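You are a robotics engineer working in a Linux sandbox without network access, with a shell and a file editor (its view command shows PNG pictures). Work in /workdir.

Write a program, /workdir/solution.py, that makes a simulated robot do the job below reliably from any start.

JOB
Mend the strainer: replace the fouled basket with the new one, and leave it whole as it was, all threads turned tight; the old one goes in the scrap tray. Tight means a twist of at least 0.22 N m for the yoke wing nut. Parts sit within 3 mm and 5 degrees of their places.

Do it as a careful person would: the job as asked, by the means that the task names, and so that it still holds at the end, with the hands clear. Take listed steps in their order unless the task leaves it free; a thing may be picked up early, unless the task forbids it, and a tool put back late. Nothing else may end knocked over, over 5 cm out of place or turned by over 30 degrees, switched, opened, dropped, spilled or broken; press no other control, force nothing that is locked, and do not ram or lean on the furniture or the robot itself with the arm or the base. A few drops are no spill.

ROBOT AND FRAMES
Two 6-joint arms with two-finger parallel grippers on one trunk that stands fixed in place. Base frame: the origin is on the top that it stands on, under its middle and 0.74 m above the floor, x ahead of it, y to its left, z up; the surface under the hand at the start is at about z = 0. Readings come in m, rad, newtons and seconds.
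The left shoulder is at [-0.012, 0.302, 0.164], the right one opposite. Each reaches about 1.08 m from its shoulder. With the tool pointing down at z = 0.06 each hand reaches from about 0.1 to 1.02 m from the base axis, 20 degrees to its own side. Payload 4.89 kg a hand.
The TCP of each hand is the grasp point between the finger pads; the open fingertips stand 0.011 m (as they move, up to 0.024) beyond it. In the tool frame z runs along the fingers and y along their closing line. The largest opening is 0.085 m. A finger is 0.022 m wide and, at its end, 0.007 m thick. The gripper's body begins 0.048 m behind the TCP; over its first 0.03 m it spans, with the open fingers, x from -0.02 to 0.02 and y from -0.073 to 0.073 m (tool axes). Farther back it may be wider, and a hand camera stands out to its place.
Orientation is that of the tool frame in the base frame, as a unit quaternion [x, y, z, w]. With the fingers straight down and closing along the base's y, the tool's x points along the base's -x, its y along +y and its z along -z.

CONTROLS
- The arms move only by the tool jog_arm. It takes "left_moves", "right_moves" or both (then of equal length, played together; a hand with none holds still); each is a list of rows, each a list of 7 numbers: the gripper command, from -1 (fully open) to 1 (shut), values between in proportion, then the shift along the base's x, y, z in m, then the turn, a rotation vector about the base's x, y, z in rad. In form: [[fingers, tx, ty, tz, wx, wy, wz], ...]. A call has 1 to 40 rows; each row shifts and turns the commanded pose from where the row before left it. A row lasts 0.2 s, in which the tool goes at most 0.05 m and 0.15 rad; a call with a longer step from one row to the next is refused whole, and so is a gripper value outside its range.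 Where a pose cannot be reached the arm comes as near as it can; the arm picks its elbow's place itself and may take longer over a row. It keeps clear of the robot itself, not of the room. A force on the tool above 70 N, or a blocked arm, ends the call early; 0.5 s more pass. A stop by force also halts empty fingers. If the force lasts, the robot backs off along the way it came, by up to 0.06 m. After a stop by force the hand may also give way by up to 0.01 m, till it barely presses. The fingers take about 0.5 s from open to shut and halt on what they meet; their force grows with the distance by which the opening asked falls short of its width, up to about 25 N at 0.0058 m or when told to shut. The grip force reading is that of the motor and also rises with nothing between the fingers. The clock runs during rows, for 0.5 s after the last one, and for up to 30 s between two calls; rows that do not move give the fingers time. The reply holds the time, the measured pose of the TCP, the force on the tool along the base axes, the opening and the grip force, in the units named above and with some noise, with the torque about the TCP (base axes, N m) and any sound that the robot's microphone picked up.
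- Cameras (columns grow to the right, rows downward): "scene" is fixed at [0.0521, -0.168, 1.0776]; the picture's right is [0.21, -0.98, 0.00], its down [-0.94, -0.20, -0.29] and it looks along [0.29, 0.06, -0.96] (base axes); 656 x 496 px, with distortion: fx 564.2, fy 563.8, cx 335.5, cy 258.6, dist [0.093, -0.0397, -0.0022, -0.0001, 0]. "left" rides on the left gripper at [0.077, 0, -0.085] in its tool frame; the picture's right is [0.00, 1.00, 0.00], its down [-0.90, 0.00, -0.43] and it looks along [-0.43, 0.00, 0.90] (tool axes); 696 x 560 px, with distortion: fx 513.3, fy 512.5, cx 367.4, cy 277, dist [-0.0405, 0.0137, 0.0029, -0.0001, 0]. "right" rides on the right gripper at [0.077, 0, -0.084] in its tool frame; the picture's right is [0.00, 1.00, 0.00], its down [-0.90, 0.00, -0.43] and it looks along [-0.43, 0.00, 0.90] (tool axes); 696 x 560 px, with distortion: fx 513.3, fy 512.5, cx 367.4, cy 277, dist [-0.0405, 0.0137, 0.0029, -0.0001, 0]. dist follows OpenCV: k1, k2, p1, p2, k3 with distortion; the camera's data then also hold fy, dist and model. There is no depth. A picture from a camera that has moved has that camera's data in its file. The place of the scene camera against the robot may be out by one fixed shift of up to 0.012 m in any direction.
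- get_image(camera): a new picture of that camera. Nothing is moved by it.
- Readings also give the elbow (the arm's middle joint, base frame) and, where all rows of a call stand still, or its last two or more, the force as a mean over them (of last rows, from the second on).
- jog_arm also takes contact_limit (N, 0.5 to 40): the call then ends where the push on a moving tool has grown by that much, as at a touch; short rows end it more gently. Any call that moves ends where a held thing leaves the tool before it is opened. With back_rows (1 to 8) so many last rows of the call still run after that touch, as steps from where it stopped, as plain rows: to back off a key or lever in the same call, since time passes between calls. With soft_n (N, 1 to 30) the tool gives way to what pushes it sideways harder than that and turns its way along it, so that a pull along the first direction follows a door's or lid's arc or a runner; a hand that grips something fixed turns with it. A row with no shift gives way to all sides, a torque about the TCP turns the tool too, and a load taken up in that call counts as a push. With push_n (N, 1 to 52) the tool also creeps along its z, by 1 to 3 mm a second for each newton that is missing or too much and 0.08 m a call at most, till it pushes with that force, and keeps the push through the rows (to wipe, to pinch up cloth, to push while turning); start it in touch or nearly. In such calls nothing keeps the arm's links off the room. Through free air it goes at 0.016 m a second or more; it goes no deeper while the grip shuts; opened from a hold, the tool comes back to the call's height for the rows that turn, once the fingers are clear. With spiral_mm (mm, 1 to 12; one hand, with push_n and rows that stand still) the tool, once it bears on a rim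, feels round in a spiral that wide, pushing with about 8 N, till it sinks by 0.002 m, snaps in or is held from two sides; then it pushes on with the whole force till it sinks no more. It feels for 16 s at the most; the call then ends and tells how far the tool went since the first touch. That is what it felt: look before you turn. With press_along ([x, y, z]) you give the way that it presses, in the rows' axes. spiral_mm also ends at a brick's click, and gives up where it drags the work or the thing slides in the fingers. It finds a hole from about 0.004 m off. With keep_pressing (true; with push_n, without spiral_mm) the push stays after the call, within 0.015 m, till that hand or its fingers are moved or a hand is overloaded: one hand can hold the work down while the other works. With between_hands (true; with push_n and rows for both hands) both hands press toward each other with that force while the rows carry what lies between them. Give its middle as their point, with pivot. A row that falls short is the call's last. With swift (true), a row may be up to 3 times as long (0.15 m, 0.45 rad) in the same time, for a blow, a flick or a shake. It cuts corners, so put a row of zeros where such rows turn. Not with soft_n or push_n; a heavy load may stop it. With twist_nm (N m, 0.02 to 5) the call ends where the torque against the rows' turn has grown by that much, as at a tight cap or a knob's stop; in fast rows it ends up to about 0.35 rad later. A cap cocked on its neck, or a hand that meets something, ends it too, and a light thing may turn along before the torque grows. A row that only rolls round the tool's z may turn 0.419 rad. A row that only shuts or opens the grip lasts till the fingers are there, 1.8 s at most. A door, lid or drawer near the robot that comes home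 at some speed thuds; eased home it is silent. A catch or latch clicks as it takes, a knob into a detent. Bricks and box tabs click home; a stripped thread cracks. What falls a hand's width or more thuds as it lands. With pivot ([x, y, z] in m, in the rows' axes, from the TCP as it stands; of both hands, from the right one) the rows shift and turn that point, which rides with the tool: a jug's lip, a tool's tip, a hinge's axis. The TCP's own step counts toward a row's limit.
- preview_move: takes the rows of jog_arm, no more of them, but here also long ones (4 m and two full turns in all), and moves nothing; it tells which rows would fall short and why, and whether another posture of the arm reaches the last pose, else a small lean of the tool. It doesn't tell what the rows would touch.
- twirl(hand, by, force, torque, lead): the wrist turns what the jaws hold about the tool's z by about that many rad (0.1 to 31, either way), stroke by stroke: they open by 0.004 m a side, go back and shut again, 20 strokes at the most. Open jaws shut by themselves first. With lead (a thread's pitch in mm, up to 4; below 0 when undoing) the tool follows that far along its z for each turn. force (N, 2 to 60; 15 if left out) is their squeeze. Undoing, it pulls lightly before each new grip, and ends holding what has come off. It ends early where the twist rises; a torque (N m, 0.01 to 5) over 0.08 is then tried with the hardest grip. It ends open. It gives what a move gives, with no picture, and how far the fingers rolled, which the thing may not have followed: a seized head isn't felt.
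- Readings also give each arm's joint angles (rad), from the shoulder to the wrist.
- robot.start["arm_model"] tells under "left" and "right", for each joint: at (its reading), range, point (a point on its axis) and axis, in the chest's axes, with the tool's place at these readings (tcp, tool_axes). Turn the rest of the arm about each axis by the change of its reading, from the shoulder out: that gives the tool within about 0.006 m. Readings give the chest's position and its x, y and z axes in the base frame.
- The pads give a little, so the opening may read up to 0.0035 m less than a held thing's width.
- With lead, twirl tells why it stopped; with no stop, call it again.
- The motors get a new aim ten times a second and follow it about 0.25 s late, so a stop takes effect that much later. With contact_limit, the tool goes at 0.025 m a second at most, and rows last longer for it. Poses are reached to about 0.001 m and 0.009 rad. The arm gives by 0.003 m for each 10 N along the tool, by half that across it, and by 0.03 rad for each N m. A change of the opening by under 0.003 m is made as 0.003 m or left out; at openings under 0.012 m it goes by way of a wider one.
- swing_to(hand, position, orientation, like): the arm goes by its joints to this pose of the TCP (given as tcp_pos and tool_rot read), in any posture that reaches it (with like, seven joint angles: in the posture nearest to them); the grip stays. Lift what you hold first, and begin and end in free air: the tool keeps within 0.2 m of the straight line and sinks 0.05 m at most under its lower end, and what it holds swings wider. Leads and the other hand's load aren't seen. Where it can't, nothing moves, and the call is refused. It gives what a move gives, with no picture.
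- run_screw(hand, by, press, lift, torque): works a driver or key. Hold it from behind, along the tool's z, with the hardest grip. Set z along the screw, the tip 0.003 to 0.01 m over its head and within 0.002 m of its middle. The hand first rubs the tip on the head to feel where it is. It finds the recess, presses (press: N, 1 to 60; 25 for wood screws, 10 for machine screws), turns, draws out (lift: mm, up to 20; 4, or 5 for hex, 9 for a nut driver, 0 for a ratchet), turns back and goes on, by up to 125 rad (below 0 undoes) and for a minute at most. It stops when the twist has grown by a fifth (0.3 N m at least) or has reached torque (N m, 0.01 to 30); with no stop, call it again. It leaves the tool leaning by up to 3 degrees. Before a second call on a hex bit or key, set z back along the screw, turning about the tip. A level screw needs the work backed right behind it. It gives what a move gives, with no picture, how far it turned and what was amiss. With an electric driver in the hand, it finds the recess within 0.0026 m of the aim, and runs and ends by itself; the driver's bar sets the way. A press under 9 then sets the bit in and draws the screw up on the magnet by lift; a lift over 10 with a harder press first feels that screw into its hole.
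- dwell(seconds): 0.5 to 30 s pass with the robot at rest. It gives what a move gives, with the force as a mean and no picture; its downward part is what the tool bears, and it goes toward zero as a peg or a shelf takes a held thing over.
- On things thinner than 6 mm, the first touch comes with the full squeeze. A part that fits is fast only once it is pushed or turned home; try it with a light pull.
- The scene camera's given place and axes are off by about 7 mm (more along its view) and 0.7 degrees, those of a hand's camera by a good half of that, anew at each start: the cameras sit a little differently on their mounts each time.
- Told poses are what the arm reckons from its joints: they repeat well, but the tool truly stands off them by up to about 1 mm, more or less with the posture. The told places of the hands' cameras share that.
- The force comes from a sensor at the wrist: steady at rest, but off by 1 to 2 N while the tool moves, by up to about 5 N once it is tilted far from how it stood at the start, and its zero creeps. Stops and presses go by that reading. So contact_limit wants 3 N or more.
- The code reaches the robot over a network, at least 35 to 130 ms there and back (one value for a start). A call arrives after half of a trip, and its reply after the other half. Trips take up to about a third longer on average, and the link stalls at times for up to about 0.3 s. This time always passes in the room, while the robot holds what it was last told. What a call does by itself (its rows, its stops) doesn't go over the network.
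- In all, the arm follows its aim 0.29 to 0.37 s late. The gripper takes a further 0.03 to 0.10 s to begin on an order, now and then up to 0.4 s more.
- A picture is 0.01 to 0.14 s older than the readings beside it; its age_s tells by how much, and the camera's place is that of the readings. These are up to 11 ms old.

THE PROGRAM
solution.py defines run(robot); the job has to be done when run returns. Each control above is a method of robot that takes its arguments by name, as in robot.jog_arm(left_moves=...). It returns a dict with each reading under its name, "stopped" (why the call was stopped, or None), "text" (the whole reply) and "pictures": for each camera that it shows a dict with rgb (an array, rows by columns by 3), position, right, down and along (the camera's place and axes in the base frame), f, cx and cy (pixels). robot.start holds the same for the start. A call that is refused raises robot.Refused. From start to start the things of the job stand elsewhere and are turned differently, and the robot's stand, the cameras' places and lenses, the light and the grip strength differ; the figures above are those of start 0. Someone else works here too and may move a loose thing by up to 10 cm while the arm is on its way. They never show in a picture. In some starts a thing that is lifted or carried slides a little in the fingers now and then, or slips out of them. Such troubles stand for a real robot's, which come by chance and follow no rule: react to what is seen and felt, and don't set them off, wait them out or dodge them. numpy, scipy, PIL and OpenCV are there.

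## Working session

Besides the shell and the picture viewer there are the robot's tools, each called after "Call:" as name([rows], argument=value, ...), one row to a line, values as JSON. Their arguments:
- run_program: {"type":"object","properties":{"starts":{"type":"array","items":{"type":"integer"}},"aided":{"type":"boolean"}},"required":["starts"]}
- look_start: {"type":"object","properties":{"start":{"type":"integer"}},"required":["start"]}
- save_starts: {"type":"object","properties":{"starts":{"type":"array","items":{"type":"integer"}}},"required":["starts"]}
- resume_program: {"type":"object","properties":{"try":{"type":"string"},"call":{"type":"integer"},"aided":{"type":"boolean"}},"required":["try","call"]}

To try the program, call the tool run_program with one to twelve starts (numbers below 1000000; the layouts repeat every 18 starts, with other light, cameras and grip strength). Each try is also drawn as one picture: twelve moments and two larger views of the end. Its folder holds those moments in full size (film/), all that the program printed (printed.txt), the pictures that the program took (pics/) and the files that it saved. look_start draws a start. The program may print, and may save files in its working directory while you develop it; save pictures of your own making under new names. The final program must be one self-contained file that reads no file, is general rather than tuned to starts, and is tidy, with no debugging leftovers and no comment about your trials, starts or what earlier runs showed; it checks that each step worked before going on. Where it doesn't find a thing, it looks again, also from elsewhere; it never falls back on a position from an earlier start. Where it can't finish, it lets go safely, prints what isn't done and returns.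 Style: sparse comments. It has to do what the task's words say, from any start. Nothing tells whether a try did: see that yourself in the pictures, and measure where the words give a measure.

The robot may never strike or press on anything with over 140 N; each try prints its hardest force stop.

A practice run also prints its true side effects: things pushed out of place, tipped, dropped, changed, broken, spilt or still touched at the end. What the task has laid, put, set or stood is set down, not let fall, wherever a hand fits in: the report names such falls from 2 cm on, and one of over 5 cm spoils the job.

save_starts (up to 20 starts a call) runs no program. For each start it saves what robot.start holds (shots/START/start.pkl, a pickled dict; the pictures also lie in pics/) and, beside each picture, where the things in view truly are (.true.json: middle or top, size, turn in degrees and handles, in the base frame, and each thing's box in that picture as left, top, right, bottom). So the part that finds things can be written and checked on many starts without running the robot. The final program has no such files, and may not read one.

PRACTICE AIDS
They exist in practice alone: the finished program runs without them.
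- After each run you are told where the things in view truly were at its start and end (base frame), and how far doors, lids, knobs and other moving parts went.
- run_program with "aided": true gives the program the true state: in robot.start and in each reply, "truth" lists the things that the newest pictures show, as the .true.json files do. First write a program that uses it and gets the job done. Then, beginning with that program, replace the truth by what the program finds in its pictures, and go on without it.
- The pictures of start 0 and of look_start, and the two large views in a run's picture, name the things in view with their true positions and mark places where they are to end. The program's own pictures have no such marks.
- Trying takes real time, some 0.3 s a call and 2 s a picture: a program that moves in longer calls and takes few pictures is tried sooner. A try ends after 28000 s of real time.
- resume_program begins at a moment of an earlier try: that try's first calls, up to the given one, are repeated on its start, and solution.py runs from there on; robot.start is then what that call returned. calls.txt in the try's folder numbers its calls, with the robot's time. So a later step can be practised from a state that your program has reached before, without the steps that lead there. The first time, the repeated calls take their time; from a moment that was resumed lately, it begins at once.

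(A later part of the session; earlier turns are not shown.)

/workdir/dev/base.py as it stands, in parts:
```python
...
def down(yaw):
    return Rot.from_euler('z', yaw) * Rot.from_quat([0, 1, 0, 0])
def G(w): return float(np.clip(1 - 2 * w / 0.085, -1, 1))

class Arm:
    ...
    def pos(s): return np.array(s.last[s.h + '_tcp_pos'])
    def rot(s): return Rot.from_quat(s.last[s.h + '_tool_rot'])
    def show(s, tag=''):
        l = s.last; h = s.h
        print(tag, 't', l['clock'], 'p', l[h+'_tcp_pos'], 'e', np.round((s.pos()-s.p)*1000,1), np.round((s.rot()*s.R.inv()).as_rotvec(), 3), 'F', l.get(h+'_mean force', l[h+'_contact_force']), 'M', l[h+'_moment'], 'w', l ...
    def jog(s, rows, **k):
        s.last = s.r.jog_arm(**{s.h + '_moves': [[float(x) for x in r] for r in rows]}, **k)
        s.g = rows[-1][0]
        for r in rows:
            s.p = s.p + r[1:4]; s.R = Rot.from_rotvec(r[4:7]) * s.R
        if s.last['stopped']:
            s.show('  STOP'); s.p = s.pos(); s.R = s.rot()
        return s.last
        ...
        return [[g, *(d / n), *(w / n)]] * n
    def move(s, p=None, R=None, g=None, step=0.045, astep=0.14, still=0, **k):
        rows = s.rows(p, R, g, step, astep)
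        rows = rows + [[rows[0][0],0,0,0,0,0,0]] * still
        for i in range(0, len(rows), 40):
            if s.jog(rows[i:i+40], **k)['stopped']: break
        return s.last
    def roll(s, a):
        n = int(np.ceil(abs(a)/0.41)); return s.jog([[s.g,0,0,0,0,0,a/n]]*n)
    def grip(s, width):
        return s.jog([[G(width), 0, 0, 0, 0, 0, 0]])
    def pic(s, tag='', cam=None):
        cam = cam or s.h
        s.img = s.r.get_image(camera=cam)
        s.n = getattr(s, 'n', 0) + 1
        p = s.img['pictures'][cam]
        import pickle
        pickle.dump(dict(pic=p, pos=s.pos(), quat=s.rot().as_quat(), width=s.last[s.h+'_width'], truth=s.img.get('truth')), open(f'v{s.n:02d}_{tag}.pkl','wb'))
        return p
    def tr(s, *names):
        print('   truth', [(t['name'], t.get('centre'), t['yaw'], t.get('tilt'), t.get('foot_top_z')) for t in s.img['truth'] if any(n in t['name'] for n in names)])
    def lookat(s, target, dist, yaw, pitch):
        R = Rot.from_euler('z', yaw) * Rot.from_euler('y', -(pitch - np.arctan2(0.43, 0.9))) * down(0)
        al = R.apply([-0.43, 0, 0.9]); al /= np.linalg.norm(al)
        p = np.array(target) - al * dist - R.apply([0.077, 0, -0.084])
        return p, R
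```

Call:
resume_program(try="005_start0", call=86, aided=true)

```text
start 0: the program ran to its end; ended at 247 s after 46 calls; force stops 0; side effects: none; picture: runs/006_start0/film.png
truly, at the start (base frame, m): strainer pot middle [0.425, -0.201, 0.094], turned -85.0 degrees; new basket middle [0.276, -0.208, 0.061], turned -121.0 degrees; strainer lid middle [0.425, -0.201, 0.139], turned -85.0 degrees; clamp yoke middle [0.425, -0.201, 0.165], turned -85.0 degrees; yoke wing nut middle [0.42, -0.144, 0.183], turned -85.0 degrees; yoke wing nut middle [0.43, -0.259, 0.183], turned -85.0 degrees; scrap tray top [0.217, 0.17, 0.004], turned -116.0 degrees; leaflet middle [0.648, -0.175, 0.133], turned -89.0 degrees
truly, at the end (base frame, m): strainer pot middle [0.425, -0.201, 0.094], turned -85.0 degrees; new basket middle [0.276, -0.208, 0.061], turned -121.0 degrees; strainer lid middle [0.425, -0.201, 0.139], turned -85.0 degrees; clamp yoke middle [0.425, -0.202, 0.165], turned -85.0 degrees; yoke wing nut middle [0.42, -0.143, 0.189], turned 89.0 degrees; yoke wing nut middle [0.419, -0.399, 0.012], turned -88.0 degrees; scrap tray top [0.217, 0.17, 0.004], turned -116.0 degrees; leaflet middle [0.648, -0.175, 0.133], turned -89.0 degrees
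, -0.7] M [0.03, -0.04, 0.0] w 0.0544 j6 0.265  
stroke t 205.8 p [0.421, -0.1435, 0.2058] e [0.4 0.1 1.4] [ 0.002 -0.002  0.001] F [-0.4, 0.3, -0.8] M [-0.04, -0.05, -0.01] w 0.0544 j6 0.264  
stroke t 211.6 p [0.4211, -0.1441, 0.2065] e [ 0.5 -0.5  1.5] [ 0.002 -0.002  0.001] F [0.1, -0.1, -0.2] M [0.02, 0.02, 0.0] w 0.0544 j6 0.264  
stroke t 217.2 p [0.4214, -0.144, 0.2077] e [ 0.8 -0.4  2.1] [ 0.004 -0.002 -0.001] F [-0.4, 0.1, -0.3] M [-0.01, -0.05, -0.01] w 0.0544 j6 0.267  
stroke t 222.8 p [0.421, -0.1437, 0.208] e [ 0.4 -0.1  1.7] [0.006 0.002 0.003] F [-0.4, 0.1, -0.6] M [-0.02, -0.05, -0.01] w 0.0544 j6 0.262  
pull t 226.5 p [0.4196, -0.1436, 0.2091] e [-1.   0.   0.2] [-0.004  0.004  0.007] F [-2.73, 3.72, -4.33] M [0.05, -0.02, -0.05] w 0.0422 j6 -2.878  
free 10
  STOP t 227.7 p [0.4208, -0.1439, 0.2412] e [ 0.2 -0.3  2.3] [-0.006 -0.004  0.005] F [0.1, 0.0, -0.5] M [0.0, 0.02, -0.02] w 0.0 j6 -2.876 stopped in row 3 (right hand): the held thing left the tool; the commanded pose is now the measured one ['stopped in row 3 (right hand): the held thing left the tool; the commanded pose is now the measured one']
   truth [('yoke wing nut', [0.42, -0.143, 0.189], 89.0, 0, [0.178, 0.201]), ('yoke wing nut', [0.419, -0.399, 0.012], -88.0, 0, [0.0, 0.023])]
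  STOP t 236.5 p [0.4197, -0.4801, 0.0241] e [-0.3 -0.1  4.1] [ 0.004 -0.     0.004] F [-0.2, 0.2, 0.9] M [-0.02, -0.05, 0.02] w 0.0 j6 -0.546 stopped in row 9 (right hand): the force on the tool changed by as much as was asked; the commanded pose now lies on the row's line, as far along as the tool got ["stopped in row 9 (right hand): the force on the tool changed by as much as was asked; the commanded pose now lies on the row's line, as far along as the tool got"]
touch t 236.5 p [0.4197, -0.4801, 0.0241] e [0. 0. 0.] [0. 0. 0.] F [-0.2, 0.2, 0.9] M [-0.02, -0.05, 0.02] w 0.0 j6 -0.546 stopped in row 9 (right hand): the force on the tool changed by as much as was asked; the commanded pose now lies on the row's line, as far along as the tool got ["stopped in row 9 (right hand): the force on the tool changed by as much as was asked; the commanded pose now lies on the row's line, as far along as the tool got"]
   truth [('yoke wing nut', [0.42, -0.143, 0.189], 89.0, 0, [0.178, 0.201]), ('yoke wing nut', [0.419, -0.399, 0.012], -88.0, 0, [0.0, 0.023])]
end t 247.2 p [0.4275, -0.2252, 0.2649] e [-0.2  0.1  1. ] [-0.001 -0.003 -0.006] F [-0.9, 0.3, -0.9] M [-0.03, -0.11, -0.03] w 0.0555 j6 -1.588
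```

```bash
cd /workdir; R=$(ls -d runs/* | tail -1); ls $R; cat $R/printed.txt | cut -c1-260 | head -40
```

```text
calls.txt
film
film.png
pics
printed.txt
solution.py
v01_nutheld.pkl
v02_nutlow.pkl
v03_nutset.pkl
v04_nuttable.pkl
v05_nut2.pkl
v06_s3.pkl
v07_nut2held.pkl
v08_yoke.pkl
v09_yoke.pkl
v10_yoke.pkl
start t 142.4 p [0.4304, -0.2587, 0.2116] e [0. 0. 0.] [0. 0. 0.] F [0.73, -2.52, -1.38] M [0.1, -0.04, -0.02] w 0.0422 j6 -3.063  
up t 143.7 p [0.43, -0.2587, 0.2146] e [-0.4  0.   0. ] [-0.008 -0.006 -0.002] F [1.83, -0.6, -1.84] M [-0.05, -0.23, 0.0] w 0.0422 j6 -3.061  
up t 145.0 p [0.4301, -0.2586, 0.2173] e [-0.3  0.1 -0.3] [-0.008 -0.004 -0.002] F [0.63, -0.46, -1.56] M [0.01, -0.1, -0.01] w 0.0422 j6 -3.061  
up t 146.3 p [0.4301, -0.2588, 0.2203] e [-0.3 -0.1 -0.3] [-0.008 -0.004 -0.002] F [-0.51, 0.03, -1.12] M [0.01, -0.05, -0.01] w 0.0422 j6 -3.061  
up t 147.6 p [0.4302, -0.2587, 0.2234] e [-0.2  0.  -0.2] [-0.008 -0.004 -0.002] F [-0.54, -0.08, -0.9] M [0.01, -0.1, -0.01] w 0.0422 j6 -3.061  
   truth [('yoke wing nut', [0.42, -0.144, 0.183], -85.0, 0, [0.171, 0.194]), ('yoke wing nut', [0.429, -0.259, 0.224], 93.0, 1, [0.213, 0.236])]
 t 154.5 p [0.4192, -0.3994, 0.0362] e [-0.8  0.6  0.2] [ 0.006  0.004 -0.006] F [-0.8, -0.1, -0.7] M [0.02, -0.11, 0.0] w 0.0422 j6 -0.323  
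  STOP t 156.2 p [0.4196, -0.3997, 0.0313] e [-0.4  0.3 11.3] [ 0.006  0.002 -0.006] F [-0.3, -0.2, 0.3] M [0.04, -0.09, 0.0] w 0.0422 j6 -0.323 stopped in row 5 (right hand): the force on the tool changed by as much as was asked; the commanded pose now lies o
touch t 156.2 p [0.4196, -0.3997, 0.0313] e [0. 0. 0.] [0. 0. 0.] F [-0.3, -0.2, 0.3] M [0.04, -0.09, 0.0] w 0.0422 j6 -0.323 stopped in row 5 (right hand): the force on the tool changed by as much as was asked; the commanded pose now lies on the row's line, a
open t 157.2 p [0.4196, -0.3997, 0.0313] e [0. 0. 0.] [0. 0. 0.] F [-0.5, -0.03, -0.12] M [-0.03, -0.08, 0.0] w 0.0551 j6 -0.323  
   truth [('yoke wing nut', [0.42, -0.144, 0.183], -85.0, 0, [0.171, 0.194]), ('yoke wing nut', [0.419, -0.399, 0.012], -88.0, 0, [0.0, 0.023])]
 t 158.4 p [0.4199, -0.3998, 0.1002] e [-0.1  0.2  0.2] [-0.    -0.002 -0.   ] F [-0.4, 0.0, -0.8] M [0.01, -0.05, -0.02] w 0.0551 j6 -0.321  
 t 162.9 p [0.421, -0.1429, 0.26] e [0.4 0.7 0. ] [-0.006 -0.    -0.001] F [-0.1, -0.2, -0.9] M [0.05, -0.04, 0.0] w 0.0551 j6 1.841  
 t 166.1 p [0.4208, -0.1439, 0.2596] e [ 0.2 -0.3 -0.4] [0.004 0.004 0.003] F [-0.5, -0.2, -0.6] M [0.04, -0.07, -0.01] w 0.0551 j6 0.264  
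 t 167.2 p [0.4211, -0.1436, 0.1996] e [ 0.5  0.  -0.4] [0.004 0.004 0.001] F [-0.5, 0.3, -0.1] M [-0.03, -0.08, 0.0] w 0.0551 j6 0.265  
stroke t 172.7 p [0.4209, -0.1434, 0.2002] e [ 0.3  0.2 -0.4] [ 0.002 -0.002 -0.003] F [-0.4, 0.0, -0.2] M [-0.01, -0.06, 0.0] w 0.0544 j6 0.271  
stroke t 178.2 p [0.4209, -0.1438, 0.202] e [ 0.3 -0.2  0.7] [-0.002 -0.     0.001] F [-0.3, 0.1, -0.3] M [-0.02, -0.05, -0.02] w 0.0544 j6 0.267  
stroke t 183.7 p [0.4212, -0.1435, 0.2019] e [0.6 0.1 0. ] [0.002 0.    0.001] F [-0.2, 0.3, -0.4] M [-0.05, -0.03, -0.01] w 0.0544 j6 0.267  
stroke t 189.2 p [0.4212, -0.1436, 0.2026] e [0.6 0.  0.1] [0.002 0.    0.001] F [-0.4, 0.5, -0.5] M [-0.07, -0.05, -0.01] w 0.0544 j6 0.264  
   truth [('yoke wing nut', [0.42, -0.144, 0.185], -89.0, 0, [0.174, 0.197]), ('yoke wing nut', [0.419, -0.399, 0.012], -88.0, 0, [0.0, 0.023])]
stroke t 194.8 p [0.4214, -0.1435, 0.2037] e [0.8 0.1 0.6] [0.002 0.    0.001] F [-0.6, -0.2, -0.6] M [0.03, -0.09, -0.01] w 0.0544 j6 0.267  
stroke t 200.3 p [0.4214, -0.1441, 0.2046] e [ 0.8 -0.5  0.8] [ 0.004 -0.002 -0.001] F [-0.3, -0.2, -0.7] M [0.03, -0.04, 0.0] w 0.0544 j6 0.265  
stroke t 205.8 p [0.421, -0.1435, 0.2058] e [0.4 0.1 1.4] [ 0.002 -0.002  0.001] F [-0.4, 0.3, -0.8] M [-0.04, -0.05, -0.01] w 0.0544 j6 0.264  
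stroke t 211.6 p [0.4211, -0.1441, 0.2065] e [ 0.5 -0.5  1.5] [ 0.002 -0.002  0.001] F [0.1, -0.1, -0.2] M [0.02, 0.02, 0.0] w 0.0544 j6 0.264  
stroke t 217.2 p [0.4214, -0.144, 0.2077] e [ 0.8 -0.4  2.1] [ 0.004 -0.002 -0.001] F [-0.4, 0.1, -0.3] M [-0.01, -0.05, -0.01] w 0.0544 j6 0.267  
stroke t 222.8 p [0.421, -0.1437, 0.208] e [ 0.4 -0.1  1.7] [0.006 0.002 0.003] F [-0.4, 0.1, -0.6] M [-0.02, -0.05, -0.01] w 0.0544 j6 0.262  
pull t 226.5 p [0.4196, -0.1436, 0.2091] e [-1.   0.   0.2] [-0.004  0.004  0.007] F [-2.73, 3.72, -4.33] M [0.05, -0.02, -0.05] w 0.0422 j6 -2.878  
free 10
  STOP t 227.7 p [0.4208, -0.1439, 0.2412] e [ 0.2 -0.3  2.3] [-0.006 -0.004  0.005] F [0.1, 0.0, -0.5] M [0.0, 0.02, -0.02] w 0.0 j6 -2.876 stopped in row 3 (right hand): the held thing left the tool; the commanded pose is now the measured one ['stopped in ro
   truth [('yoke wing nut', [0.42, -0.143, 0.189], 89.0, 0, [0.178, 0.201]), ('yoke wing nut', [0.419, -0.399, 0.012], -88.0, 0, [0.0, 0.023])]
  STOP t 236.5 p [0.4197, -0.4801, 0.0241] e [-0.3 -0.1  4.1] [ 0.004 -0.     0.004] F [-0.2, 0.2, 0.9] M [-0.02, -0.05, 0.02] w 0.0 j6 -0.546 stopped in row 9 (right hand): the force on the tool changed by as much as was asked; the commanded pose now lies on 
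touch t 236.5 p [0.4197, -0.4801, 0.0241] e [0. 0. 0.] [0. 0. 0.] F [-0.2, 0.2, 0.9] M [-0.02, -0.05, 0.02] w 0.0 j6 -0.546 stopped in row 9 (right hand): the force on the tool changed by as much as was asked; the commanded pose now lies on the row's line, as 
   truth [('yoke wing nut', [0.42, -0.143, 0.189], 89.0, 0, [0.178, 0.201]), ('yoke wing nut', [0.419, -0.399, 0.012], -88.0, 0, [0.0, 0.023])]
end t 247.2 p [0.4275, -0.2252, 0.2649] e [-0.2  0.1  1. ] [-0.001 -0.003 -0.006] F [-0.9, 0.3, -0.9] M [-0.03, -0.11, -0.03] w 0.0555 j6 -1.588  
```

```bash
cd /workdir; cat > dev/pk.py <<'EOF'
import sys,pickle
from PIL import Image, ImageDraw
out=sys.argv[1]; cols=int(sys.argv[2]); sc=float(sys.argv[3]); fs=sys.argv[4:]
ims=[Image.fromarray(pickle.load(open(f,'rb'))['pic']['rgb']) for f in fs]
w=int(max(i.width for i in ims)*sc); h=int(max(i.height for i in ims)*sc)
m=Image.new('RGB',(w*min(cols,len(ims)),h*((len(ims)+cols-1)//cols)))
for k,i in enumerate(ims):
    i=i.resize((int(i.width*sc),int(i.height*sc)),Image.LANCZOS); ImageDraw.Draw(i).text((3,3),fs[k].split('/')[-1],fill=(0,255,0))
    m.paste(i,((k%cols)*w,(k//cols)*h))
m.save(out)
EOF
R=runs/006_start0; python3 dev/pk.py pics/a.png 3 0.8 $R/v0[1-5]* $R/v10*; cat $R/calls.txt | tail -30 | tr '\n' ';'
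```

```text
103 162.9 s jog_arm;104 163.0 s get_image;105 166.1 s jog_arm;106 167.2 s jog_arm;107 172.7 s jog_arm;108 178.2 s jog_arm;109 183.7 s jog_arm;110 189.2 s jog_arm;111 189.3 s get_image;112 194.8 s jog_arm;113 200.3 s jog_arm;114 205.8 s jog_arm;115 211.6 s jog_arm;116 217.2 s jog_arm;117 222.8 s jog_arm;118 226.5 s jog_arm;119 227.7 s jog_arm;120 227.8 s get_image;121 230.1 s jog_arm;122 232.5 s jog_arm;123 234.2 s jog_arm;124 236.5 s jog_arm;125 237.8 s jog_arm;126 239.7 s jog_arm;127 241.8 s jog_arm;128 241.9 s get_image;129 243.8 s jog_arm;130 244.1 s get_image;131 247.2 s jog_arm;132 247.3 s get_image;
```

View /workdir/pics/a.png

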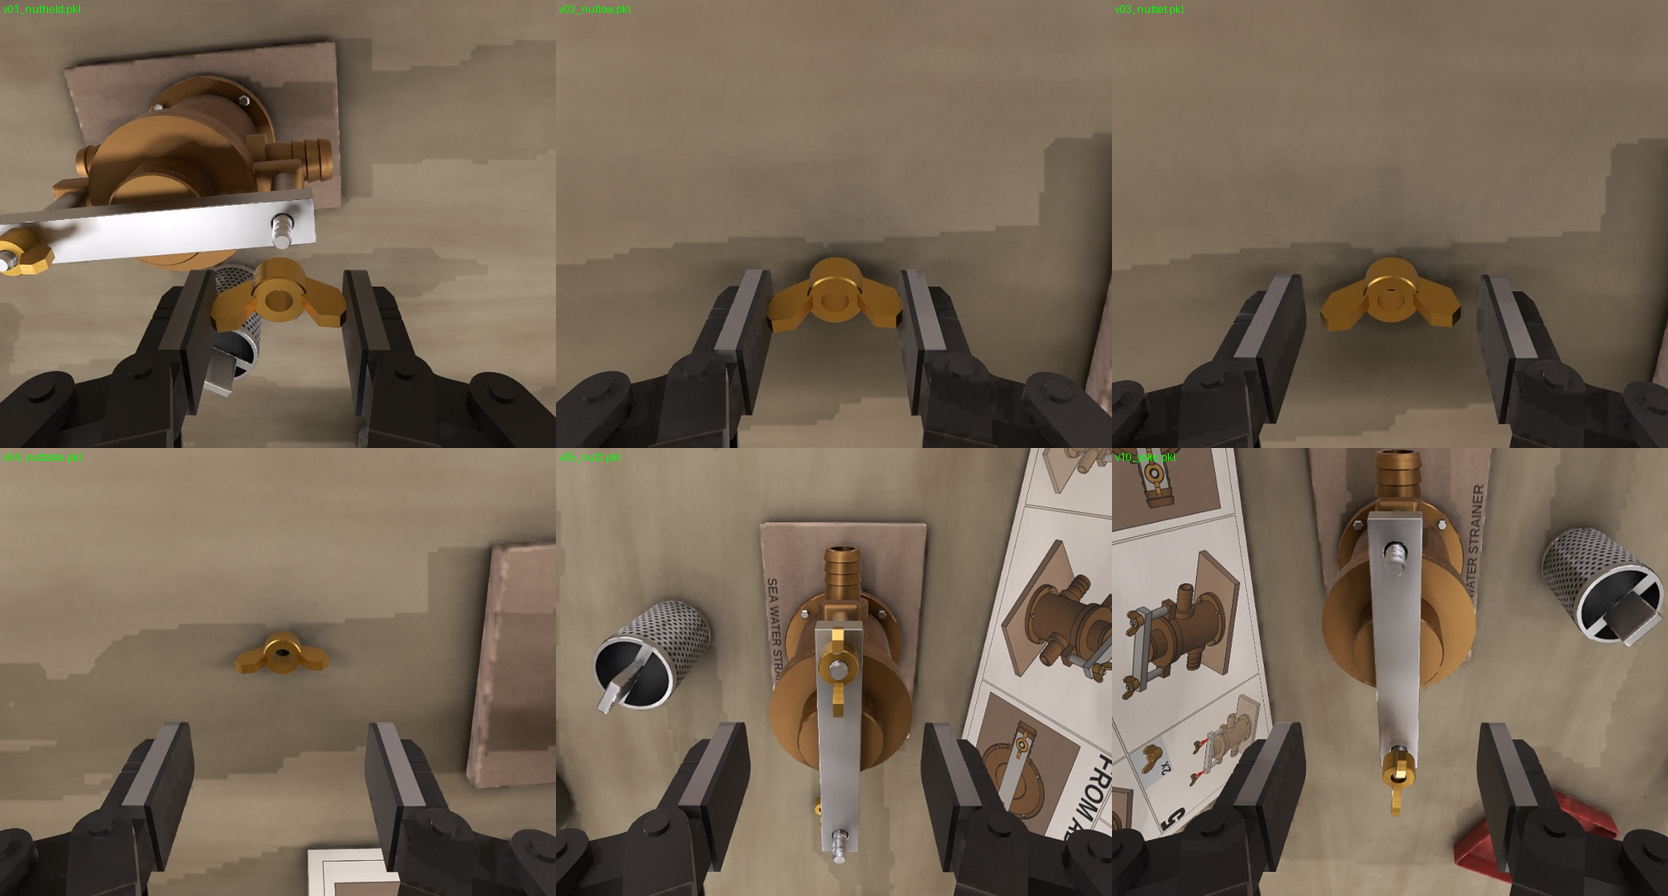

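```bash
cd /workdir; python3 - <<'EOF'
s=open('dev/base.py').read()
s=s.replace("""        rows = s.rows(p, R, g, step, astep)
""","""        if sync: s.p = s.pos(); s.R = s.rot()
        rows = s.rows(p, R, g, step, astep)
""").replace("still=0, **k","still=0, sync=True, **k")
s=s.replace(", l['stopped'] or '', [x for x in l['text'].split('\\n') if not x.startswith(('left','right','chest','clock'))] or '')",", [x[:110] for x in l['text'].split('\\n') if not x.startswith(('left','right','chest','clock'))] or '')")
s=s.replace("s.show('  STOP'); ","")
open('dev/base.py','w').write(s)
EOF
cat dev/base.py > solution.py; cat >> solution.py <<'EOF'

def run(robot):
    o = G(0.054)
    a = Arm(robot, 'right', o)
    y = np.radians(5)
    u = np.array([-np.sin(y), np.cos(y)])
    n1 = np.array([0.4307, -0.2592]); n2 = n1 + 0.116 * u; c = (n1 + n2) / 2
    for k in range(10, 15):
        a.move([*n2, 0.2 + 0.000625*k], down(y)); a.show('pre')
        rows = [[1,0,0,0,0,0,0]]*3 + [[1,0,0,0.000625/8,0,0,np.pi/8]]*8
        a.jog(rows + [[1,0,0,0.002,0,0,0]]+[[1,0,0,0,0,0,0]]*3); a.show('pull')
        if a.last['right_mean force'][2] > -2.2: print('free', k); break
        a.jog([[1,0,0,-0.002,0,0,0]] + [[o,0,0,0,0,0,0]]*3 + [[o,0,0,0,0,0,-np.pi/8]]*8)
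    a.move(a.pos() + [0,0,0.03], step=0.01); a.pic('nut2held'); a.tr('nut')
    a.roll(-np.pi)
    a.move([0.42,-0.48,0.24], down(0)); a.move([0.42,-0.48,0.036])
    a.move([0.42,-0.48,0.02], step=0.002, contact_limit=3); a.show('touch')
    a.grip(0.055); a.move([0.42,-0.48,0.26])
    a.move(*a.lookat([*c, 0.17], 0.2, y, 0.3)); a.pic('yoke')
    Y = down(y + np.pi/2)
    a.move([*c, 0.24], Y, g=G(0.045)); a.pic('yoke')
    a.move([*c, 0.185], Y); a.show()
    a.grip(0); a.show('yoke grip'); a.pic('yokegrip')
    for i in range(3):
        a.move(a.p + [0,0,0.011], step=0.004, sync=False, still=2); a.show('up')
    a.pic('yokeheld'); a.tr('yoke')
    a.move([*c, 0.25]); a.move([0.42, 0.05, 0.25], down(np.pi/2)); a.move([0.42, 0.05, 0.032])
    a.move([0.42,0.05,0.02], step=0.002, contact_limit=3); a.show('touch')
    a.grip(0.045); a.move([0.42, 0.05, 0.12]); a.pic('yoketable'); a.tr('yoke')
    a.move([0.42, 0.05, 0.26])
    a.move([*c, 0.26], Y, g=G(0.07)); a.pic('lid')
    a.move([*c, 0.165], Y); a.show()
    a.grip(0); a.show('lid grip'); a.pic('lidgrip')
    for i in range(3):
        a.move(a.p + [0,0,0.011], step=0.004, sync=False, still=2); a.show('up')
    a.move([*c, 0.26]); a.pic('lidheld'); a.tr('lid', 'basket')
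    a.move([0.30, -0.04, 0.26]); a.move([0.30, -0.04, 0.052])
    a.move([0.30,-0.04,0.03], step=0.002, contact_limit=3); a.show('touch')
    a.grip(0.07); a.move([0.30, -0.04, 0.13]); a.pic('lidtable'); a.tr('lid')
    a.move([0.30, -0.04, 0.27])
    a.move(*a.lookat([0.30, -0.04, 0.02], 0.2, np.pi/2, 1.0)) if False else None
    for yaw, pitch in [(y+1.57, 0.5), (y+0.8, 0.45), (y, 0.8), (y, 0.0)]:
        a.move(*a.lookat([*c, 0.14], 0.22, yaw, pitch)); a.pic('open')
    a.tr('basket', 'pot')
    a.move([*c, 0.27], down(y))
    a.show('end')
EOF
```

```text
(no output)
```

Call:
resume_program(try="006_start0", call=117, aided=true)

```text
start 0: the program ran to its end; ended at 311 s after 61 calls; force stops 0; side effects: none; picture: runs/007_start0/film.png
truly, at the start (base frame, m): strainer pot middle [0.425, -0.201, 0.094], turned -85.0 degrees; new basket middle [0.276, -0.208, 0.061], turned -121.0 degrees; strainer lid middle [0.425, -0.201, 0.139], turned -85.0 degrees; clamp yoke middle [0.425, -0.201, 0.165], turned -85.0 degrees; yoke wing nut middle [0.42, -0.144, 0.183], turned -85.0 degrees; yoke wing nut middle [0.43, -0.259, 0.183], turned -85.0 degrees; scrap tray top [0.217, 0.17, 0.004], turned -116.0 degrees; leaflet middle [0.648, -0.175, 0.133], turned -89.0 degrees
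truly, at the end (base frame, m): strainer pot middle [0.425, -0.201, 0.094], turned -85.0 degrees; new basket middle [0.276, -0.208, 0.061], turned -121.0 degrees; strainer lid middle [0.3, -0.041, 0.02], turned -85.0 degrees; clamp yoke middle [0.42, 0.05, 0.006], turned -90.0 degrees; yoke wing nut middle [0.42, -0.48, 0.012], turned -97.0 degrees; yoke wing nut middle [0.419, -0.399, 0.012], turned -88.0 degrees; fouled basket middle [0.425, -0.201, 0.085], turned -85.0 degrees; scrap tray top [0.217, 0.17, 0.004], turned -116.0 degrees; leaflet middle [0.648, -0.175, 0.133], turned -89.0 degrees
2 0.5 0.2] [-0.003 -0.    -0.001] F [-0.08, 0.1, -3.43] M [0.0, 0.02, -0.02] w 0.0218 j6 -1.436 
up t 270.3 p [0.4257, -0.2011, 0.218] e [ 0.1  0.3 -0. ] [-0.003 -0.    -0.001] F [-0.33, 0.1, -3.66] M [-0.05, -0.04, -0.01] w 0.0218 j6 -1.436 
   truth [('clamp yoke', [0.425, -0.201, 0.198], -85.0, 0, [0.192, 0.204]), ('yoke wing nut', [0.42, -0.48, 0.012], -97.0, 0, [0.0, 0.023]), ('yoke wing nut', [0.419, -0.399, 0.012], -88.0, 0, [0.0, 0.023])]
touch t 276.7 p [0.4202, 0.05, 0.0265] e [0. 0. 0.] [0. 0. 0.] F [-0.5, 0.3, -2.4] M [-0.06, -0.06, 0.0] w 0.0218 j6 -0.892 ['stopped in row 6 (right hand): the force on the tool changed by as much as was asked; the commanded pose now l']
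   truth [('clamp yoke', [0.42, 0.05, 0.006], -90.0, 0, [0.0, 0.012]), ('yoke wing nut', [0.42, -0.48, 0.012], -97.0, 0, [0.0, 0.023]), ('yoke wing nut', [0.419, -0.399, 0.012], -88.0, 0, [0.0, 0.023])]
 t 284.1 p [0.4249, -0.2013, 0.1651] e [-0.7  0.1  0.1] [-0.009  0.002  0.003] F [-0.3, -0.1, 0.1] M [0.03, -0.03, 0.0] w 0.0707 j6 -1.436 
lid grip t 285.8 p [0.4247, -0.2013, 0.1654] e [-0.9  0.1  0.4] [-0.01   0.001  0.003] F [-0.76, -0.1, 0.63] M [-0.03, -0.19, 0.02] w 0.0481 j6 -1.435 
up t 287.6 p [0.425, -0.2012, 0.1764] e [-0.6  0.2  0.4] [-0.01   0.001  0.003] F [-0.21, 0.12, -4.23] M [0.01, 0.06, -0.01] w 0.0481 j6 -1.435 
up t 289.3 p [0.4251, -0.2012, 0.1874] e [-0.5  0.2  0.4] [-0.01   0.001  0.003] F [-0.17, 0.25, -4.09] M [-0.01, -0.02, -0.03] w 0.0481 j6 -1.435 
up t 291.0 p [0.4251, -0.2012, 0.1978] e [-0.5  0.2 -0.2] [-0.01   0.001  0.003] F [-0.23, 0.39, -4.27] M [-0.05, -0.05, -0.02] w 0.0481 j6 -1.435 
   truth [('new basket', [0.276, -0.208, 0.061], -121.0, 0, [0.0, 0.121]), ('strainer lid', [0.425, -0.201, 0.234], -85.0, 0, [0.214, 0.254]), ('fouled basket', [0.425, -0.201, 0.085], -85.0, 0, [0.024, 0.145])]
touch t 297.4 p [0.3, -0.0408, 0.0463] e [0. 0. 0.] [0. 0. 0.] F [-0.3, 0.4, -3.3] M [-0.02, -0.05, -0.01] w 0.0481 j6 -0.955 ['stopped in row 5 (right hand): the force on the tool changed by as much as was asked; the commanded pose now l']
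   truth [('strainer lid', [0.3, -0.041, 0.02], -85.0, 0, [0.0, 0.04])]
   truth [('strainer pot', [0.425, -0.201, 0.094], -85.0, 0, [0.0, 0.188]), ('new basket', [0.276, -0.208, 0.061], -121.0, 0, [0.0, 0.121]), ('fouled basket', [0.425, -0.201, 0.085], -85.0, 0, [0.024, 0.145])]
end t 310.7 p [0.4253, -0.2012, 0.2689] e [-0.3  0.2 -1.1] [-0.004  0.004  0.003] F [0.1, 0.0, -0.5] M [0.0, 0.03, 0.0] w 0.0707 j6 0.131
```

```bash
cd /workdir; R=$(ls -d runs/* | tail -1); cat $R/printed.txt | cut -c1-260 | head -22;  python3 dev/pk.py pics/a.png 4 0.7 $R/v*; tail -3 $R/calls.txt
```

```text
pre t 223.7 p [0.421, -0.1436, 0.2058] e [ 0.4  0.  -0.5] [-0.004 -0.     0.003] F [0.0, 0.1, -0.5] M [-0.01, 0.0, 0.0] w 0.0544 j6 0.267 
pull t 227.6 p [0.4195, -0.1435, 0.2068] e [-1.1  0.1 -2.1] [0.006 0.008 0.007] F [-2.51, 1.77, -4.83] M [0.03, 0.01, -0.04] w 0.0422 j6 -2.883 
pre t 231.8 p [0.4205, -0.1436, 0.2068] e [-0.1  0.  -0.1] [0.006 0.    0.005] F [-0.5, 0.0, -0.5] M [0.01, -0.07, -0.01] w 0.054 j6 0.258 
pull t 235.7 p [0.4199, -0.1434, 0.2078] e [-0.7  0.2 -1.7] [-0.006  0.006  0.007] F [-2.68, 1.4, -4.55] M [0.01, 0.0, 0.0] w 0.0422 j6 -2.88 
pre t 239.9 p [0.42, -0.1439, 0.2071] e [-0.6 -0.3 -0.4] [ 0.002 -0.002  0.003] F [-0.4, 0.2, -0.5] M [-0.02, -0.06, -0.01] w 0.054 j6 0.262 
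pull t 243.8 p [0.42, -0.1435, 0.21] e [-0.6  0.1 -0.1] [-0.004 -0.     0.003] F [-0.11, 0.18, -0.84] M [-0.03, -0.01, -0.01] w 0.0422 j6 -2.876 
free 12
   truth [('yoke wing nut', [0.419, -0.144, 0.223], 89.0, 0, [0.211, 0.234]), ('yoke wing nut', [0.419, -0.399, 0.012], -88.0, 0, [0.0, 0.023])]
touch t 253.6 p [0.4204, -0.4803, 0.0288] e [0. 0. 0.] [0. 0. 0.] F [-0.7, -0.1, 0.3] M [0.03, -0.11, 0.02] w 0.0422 j6 -0.539 ['stopped in row 7 (right hand): the force on the tool changed by as much as was asked; the commanded pose now l']
 t 263.1 p [0.4254, -0.2012, 0.1852] e [-0.2  0.2  0.2] [-0.001  0.001 -0.001] F [-0.1, 0.0, -0.3] M [0.01, 0.0, 0.01] w 0.0451 j6 -1.438 
yoke grip t 265.2 p [0.4253, -0.2012, 0.1853] e [-0.3  0.2  0.3] [-0.003 -0.    -0.001] F [-0.35, 0.02, 0.3] M [-0.18, -0.02, -0.04] w 0.0218 j6 -1.438 
up t 266.9 p [0.4257, -0.2013, 0.1959] e [ 0.1  0.1 -0.1] [-0.003 -0.    -0.001] F [-0.3, -0.01, -3.53] M [-0.07, -0.02, -0.01] w 0.0218 j6 -1.438 
up t 268.6 p [0.4258, -0.2009, 0.2072] e [0.2 0.5 0.2] [-0.003 -0.    -0.001] F [-0.08, 0.1, -3.43] M [0.0, 0.02, -0.02] w 0.0218 j6 -1.436 
up t 270.3 p [0.4257, -0.2011, 0.218] e [ 0.1  0.3 -0. ] [-0.003 -0.    -0.001] F [-0.33, 0.1, -3.66] M [-0.05, -0.04, -0.01] w 0.0218 j6 -1.436 
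   truth [('clamp yoke', [0.425, -0.201, 0.198], -85.0, 0, [0.192, 0.204]), ('yoke wing nut', [0.42, -0.48, 0.012], -97.0, 0, [0.0, 0.023]), ('yoke wing nut', [0.419, -0.399, 0.012], -88.0, 0, [0.0, 0.023])]
touch t 276.7 p [0.4202, 0.05, 0.0265] e [0. 0. 0.] [0. 0. 0.] F [-0.5, 0.3, -2.4] M [-0.06, -0.06, 0.0] w 0.0218 j6 -0.892 ['stopped in row 6 (right hand): the force on the tool changed by as much as was asked; the commanded pose now l']
   truth [('clamp yoke', [0.42, 0.05, 0.006], -90.0, 0, [0.0, 0.012]), ('yoke wing nut', [0.42, -0.48, 0.012], -97.0, 0, [0.0, 0.023]), ('yoke wing nut', [0.419, -0.399, 0.012], -88.0, 0, [0.0, 0.023])]
 t 284.1 p [0.4249, -0.2013, 0.1651] e [-0.7  0.1  0.1] [-0.009  0.002  0.003] F [-0.3, -0.1, 0.1] M [0.03, -0.03, 0.0] w 0.0707 j6 -1.436 
lid grip t 285.8 p [0.4247, -0.2013, 0.1654] e [-0.9  0.1  0.4] [-0.01   0.001  0.003] F [-0.76, -0.1, 0.63] M [-0.03, -0.19, 0.02] w 0.0481 j6 -1.435 
up t 287.6 p [0.425, -0.2012, 0.1764] e [-0.6  0.2  0.4] [-0.01   0.001  0.003] F [-0.21, 0.12, -4.23] M [0.01, 0.06, -0.01] w 0.0481 j6 -1.435 
up t 289.3 p [0.4251, -0.2012, 0.1874] e [-0.5  0.2  0.4] [-0.01   0.001  0.003] F [-0.17, 0.25, -4.09] M [-0.01, -0.02, -0.03] w 0.0481 j6 -1.435 
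up t 291.0 p [0.4251, -0.2012, 0.1978] e [-0.5  0.2 -0.2] [-0.01   0.001  0.003] F [-0.23, 0.39, -4.27] M [-0.05, -0.05, -0.02] w 0.0481 j6 -1.435 
176 309.1 s jog_arm
177 309.2 s get_image
178 310.7 s jog_arm
```

View /workdir/pics/a.png

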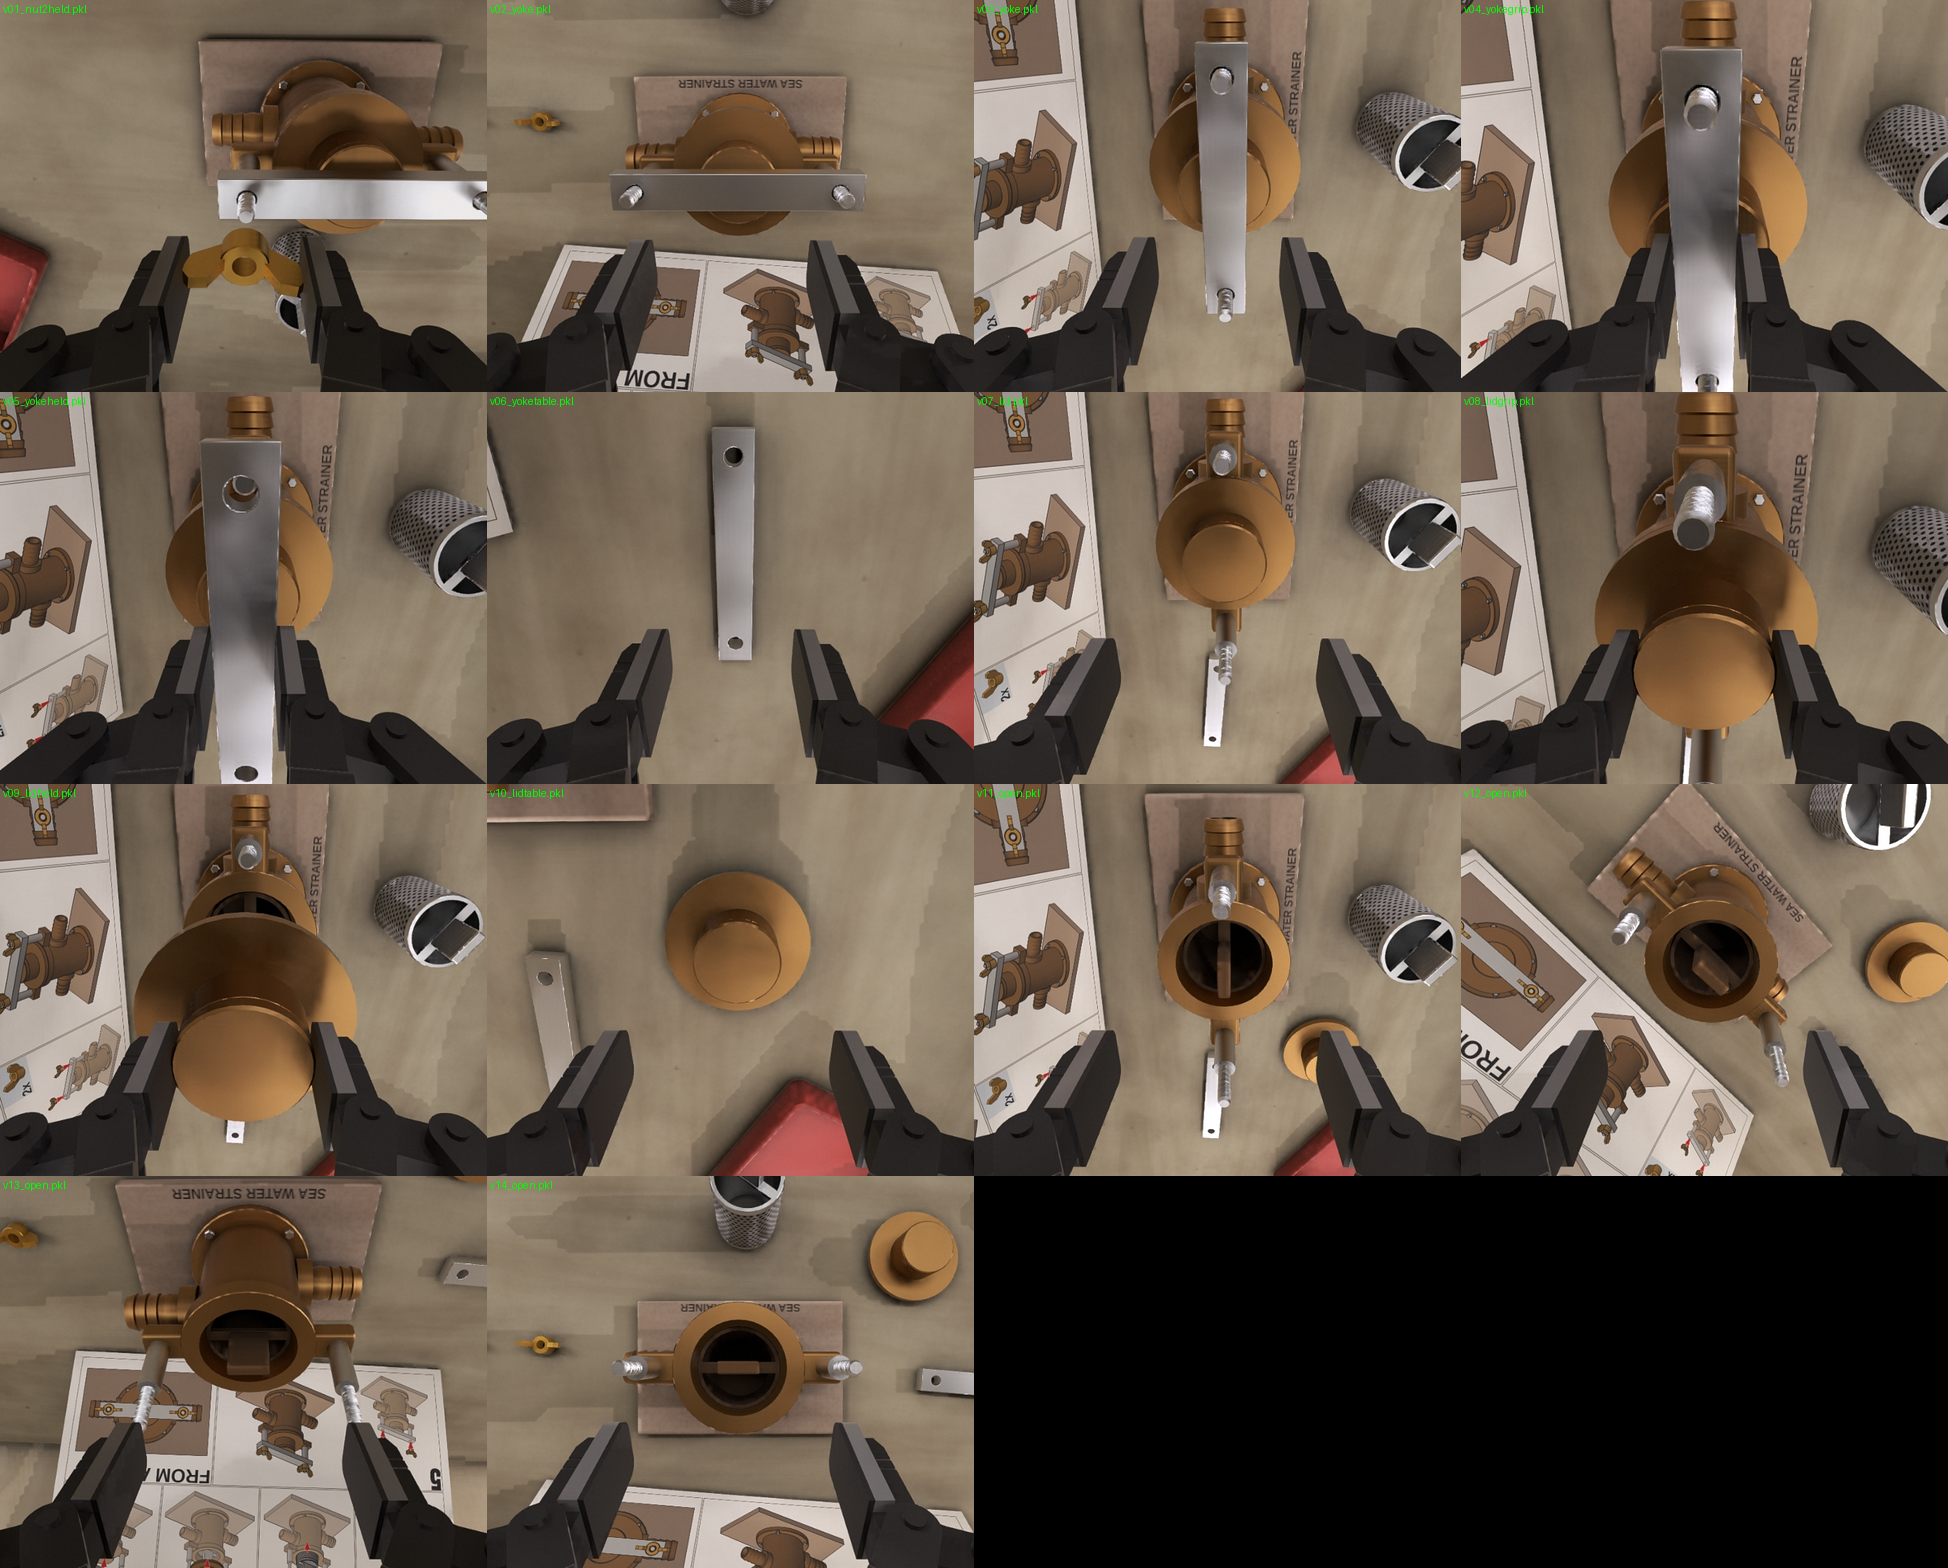

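```bash
cd /workdir; cat dev/base.py > solution.py; cat >> solution.py <<'EOF'

def play(a, tag, axes=((1,0),(0,1)), amp=0.004):
    for ax in axes:
        d = np.array([*ax, 0.0]) * amp; out = []
        for s in (1, -2):
            a.jog([[a.g, *(d*s/2), 0,0,0]]*2 + [[a.g,0,0,0,0,0,0]]*2); out.append((a.pos(), a.last['right_mean force']))
        a.jog([[a.g, *d, 0,0,0]])
        print('play', tag, ax, out[0][0], out[1][0], out[0][1], out[1][1])

def run(robot):
    a = Arm(robot, 'right', G(0.07)); b = Arm(robot, 'left')
    y = np.radians(5)
    u = np.array([-np.sin(y), np.cos(y)])
    n1 = np.array([0.4307, -0.2592]); n2 = np.array([0.4202,-0.1436]); c = (n1 + n2) / 2
    Y = down(y + np.pi/2)
    a.move([*c, 0.24], Y, g=G(0.03)); a.move([*c, 0.150]); a.pic('oldpre')
    a.grip(0); a.show('old grip'); a.pic('oldgrip')
    a.move([*c, 0.16], still=2); a.show('up')
    play(a, 'basket')
    a.move([*c, 0.33], step=0.02, still=2); a.show('up'); a.pic('oldheld'); a.tr('basket')
    t = [0.217, 0.17]
    a.move([*t, 0.33]); a.move([*t, 0.14]); a.move([*t, 0.12], step=0.002, contact_limit=3); a.show('touch')
    a.grip(0.04); a.move([*t, 0.25]); a.pic('oldtray'); a.tr('basket')
    nb = [0.276, -0.208]
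    a.move([*nb, 0.25], down(np.radians(59))); a.pic('newpre')
    a.move([*nb, 0.126]); a.grip(0); a.show('new grip'); a.pic('newgrip')
    a.move([*nb, 0.33], still=2); a.show(); a.pic('newheld'); a.tr('new')
    a.move([*c, 0.33], Y); a.move([*c, 0.265]); a.pic('newover'); a.tr('new')
    a.move([*c, 0.235], step=0.004, contact_limit=4); a.show('in')
    a.move([*c, 0.16], step=0.02); a.show('in')
    a.move([*c, 0.14], step=0.002, contact_limit=4); a.show('in')
    a.grip(0.03); a.move([*c, 0.26]); a.pic('newin'); a.tr('new')
    l = [0.30, -0.0408]
    a.move([*l, 0.26], g=G(0.07)); a.move([*l, 0.046]); a.grip(0); a.move([*l, 0.3])
    b.last = a.last
    b.move(*b.lookat([*l, 0.27], 0.26, -np.pi/2, 1.9)); b.show(); b.n = 50; b.pic('lidside')
    b.move([0.40, 0.35, 0.42], down(0))
    a.move([*c, 0.3]); a.move([*c, 0.185]); a.pic('lidover'); a.tr('lid')
    a.move([*c, 0.155], step=0.002, contact_limit=4); a.show('lid')
    a.move(a.pos() + [0,0,0.001])
    play(a, 'lid')
    a.move([*c, 0.155], step=0.002, contact_limit=4); a.show('lid')
    a.grip(0.07); a.move([*c, 0.26]); a.pic('lidon'); a.tr('lid')
    k = [0.4202, 0.05]
    a.move([*k, 0.26], down(np.pi/2), g=G(0.045)); a.move([*k, 0.0265]); a.grip(0); a.move([*k, 0.25])
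    a.move([*c, 0.25], Y); a.move([*c, 0.218]); a.show(); a.pic('yokeover'); a.tr('yoke')
    a.move([*c, 0.195], step=0.002, contact_limit=4); a.show('yoke')
    play(a, 'yoke')
    a.move([*c, 0.175], step=0.002, contact_limit=4); a.show('yoke')
    a.grip(0.045); a.move([*c, 0.26]); a.pic('yokeon'); a.tr('yoke')
    k = [0.4196, -0.3997]
    a.move([*k, 0.26], down(0), g=G(0.055)); a.move([*k, 0.029]); a.grip(0); a.move([*k, 0.24]); 
    a.move([*n1, 0.24], down(np.pi/2)); a.move([*n1, 0.221]); a.show('nut over'); a.pic('nutover'); a.tr('nut')
    a.jog([[1,0,0,0,0,0,0]]*2)
EOF
```

```text
(no output)
```

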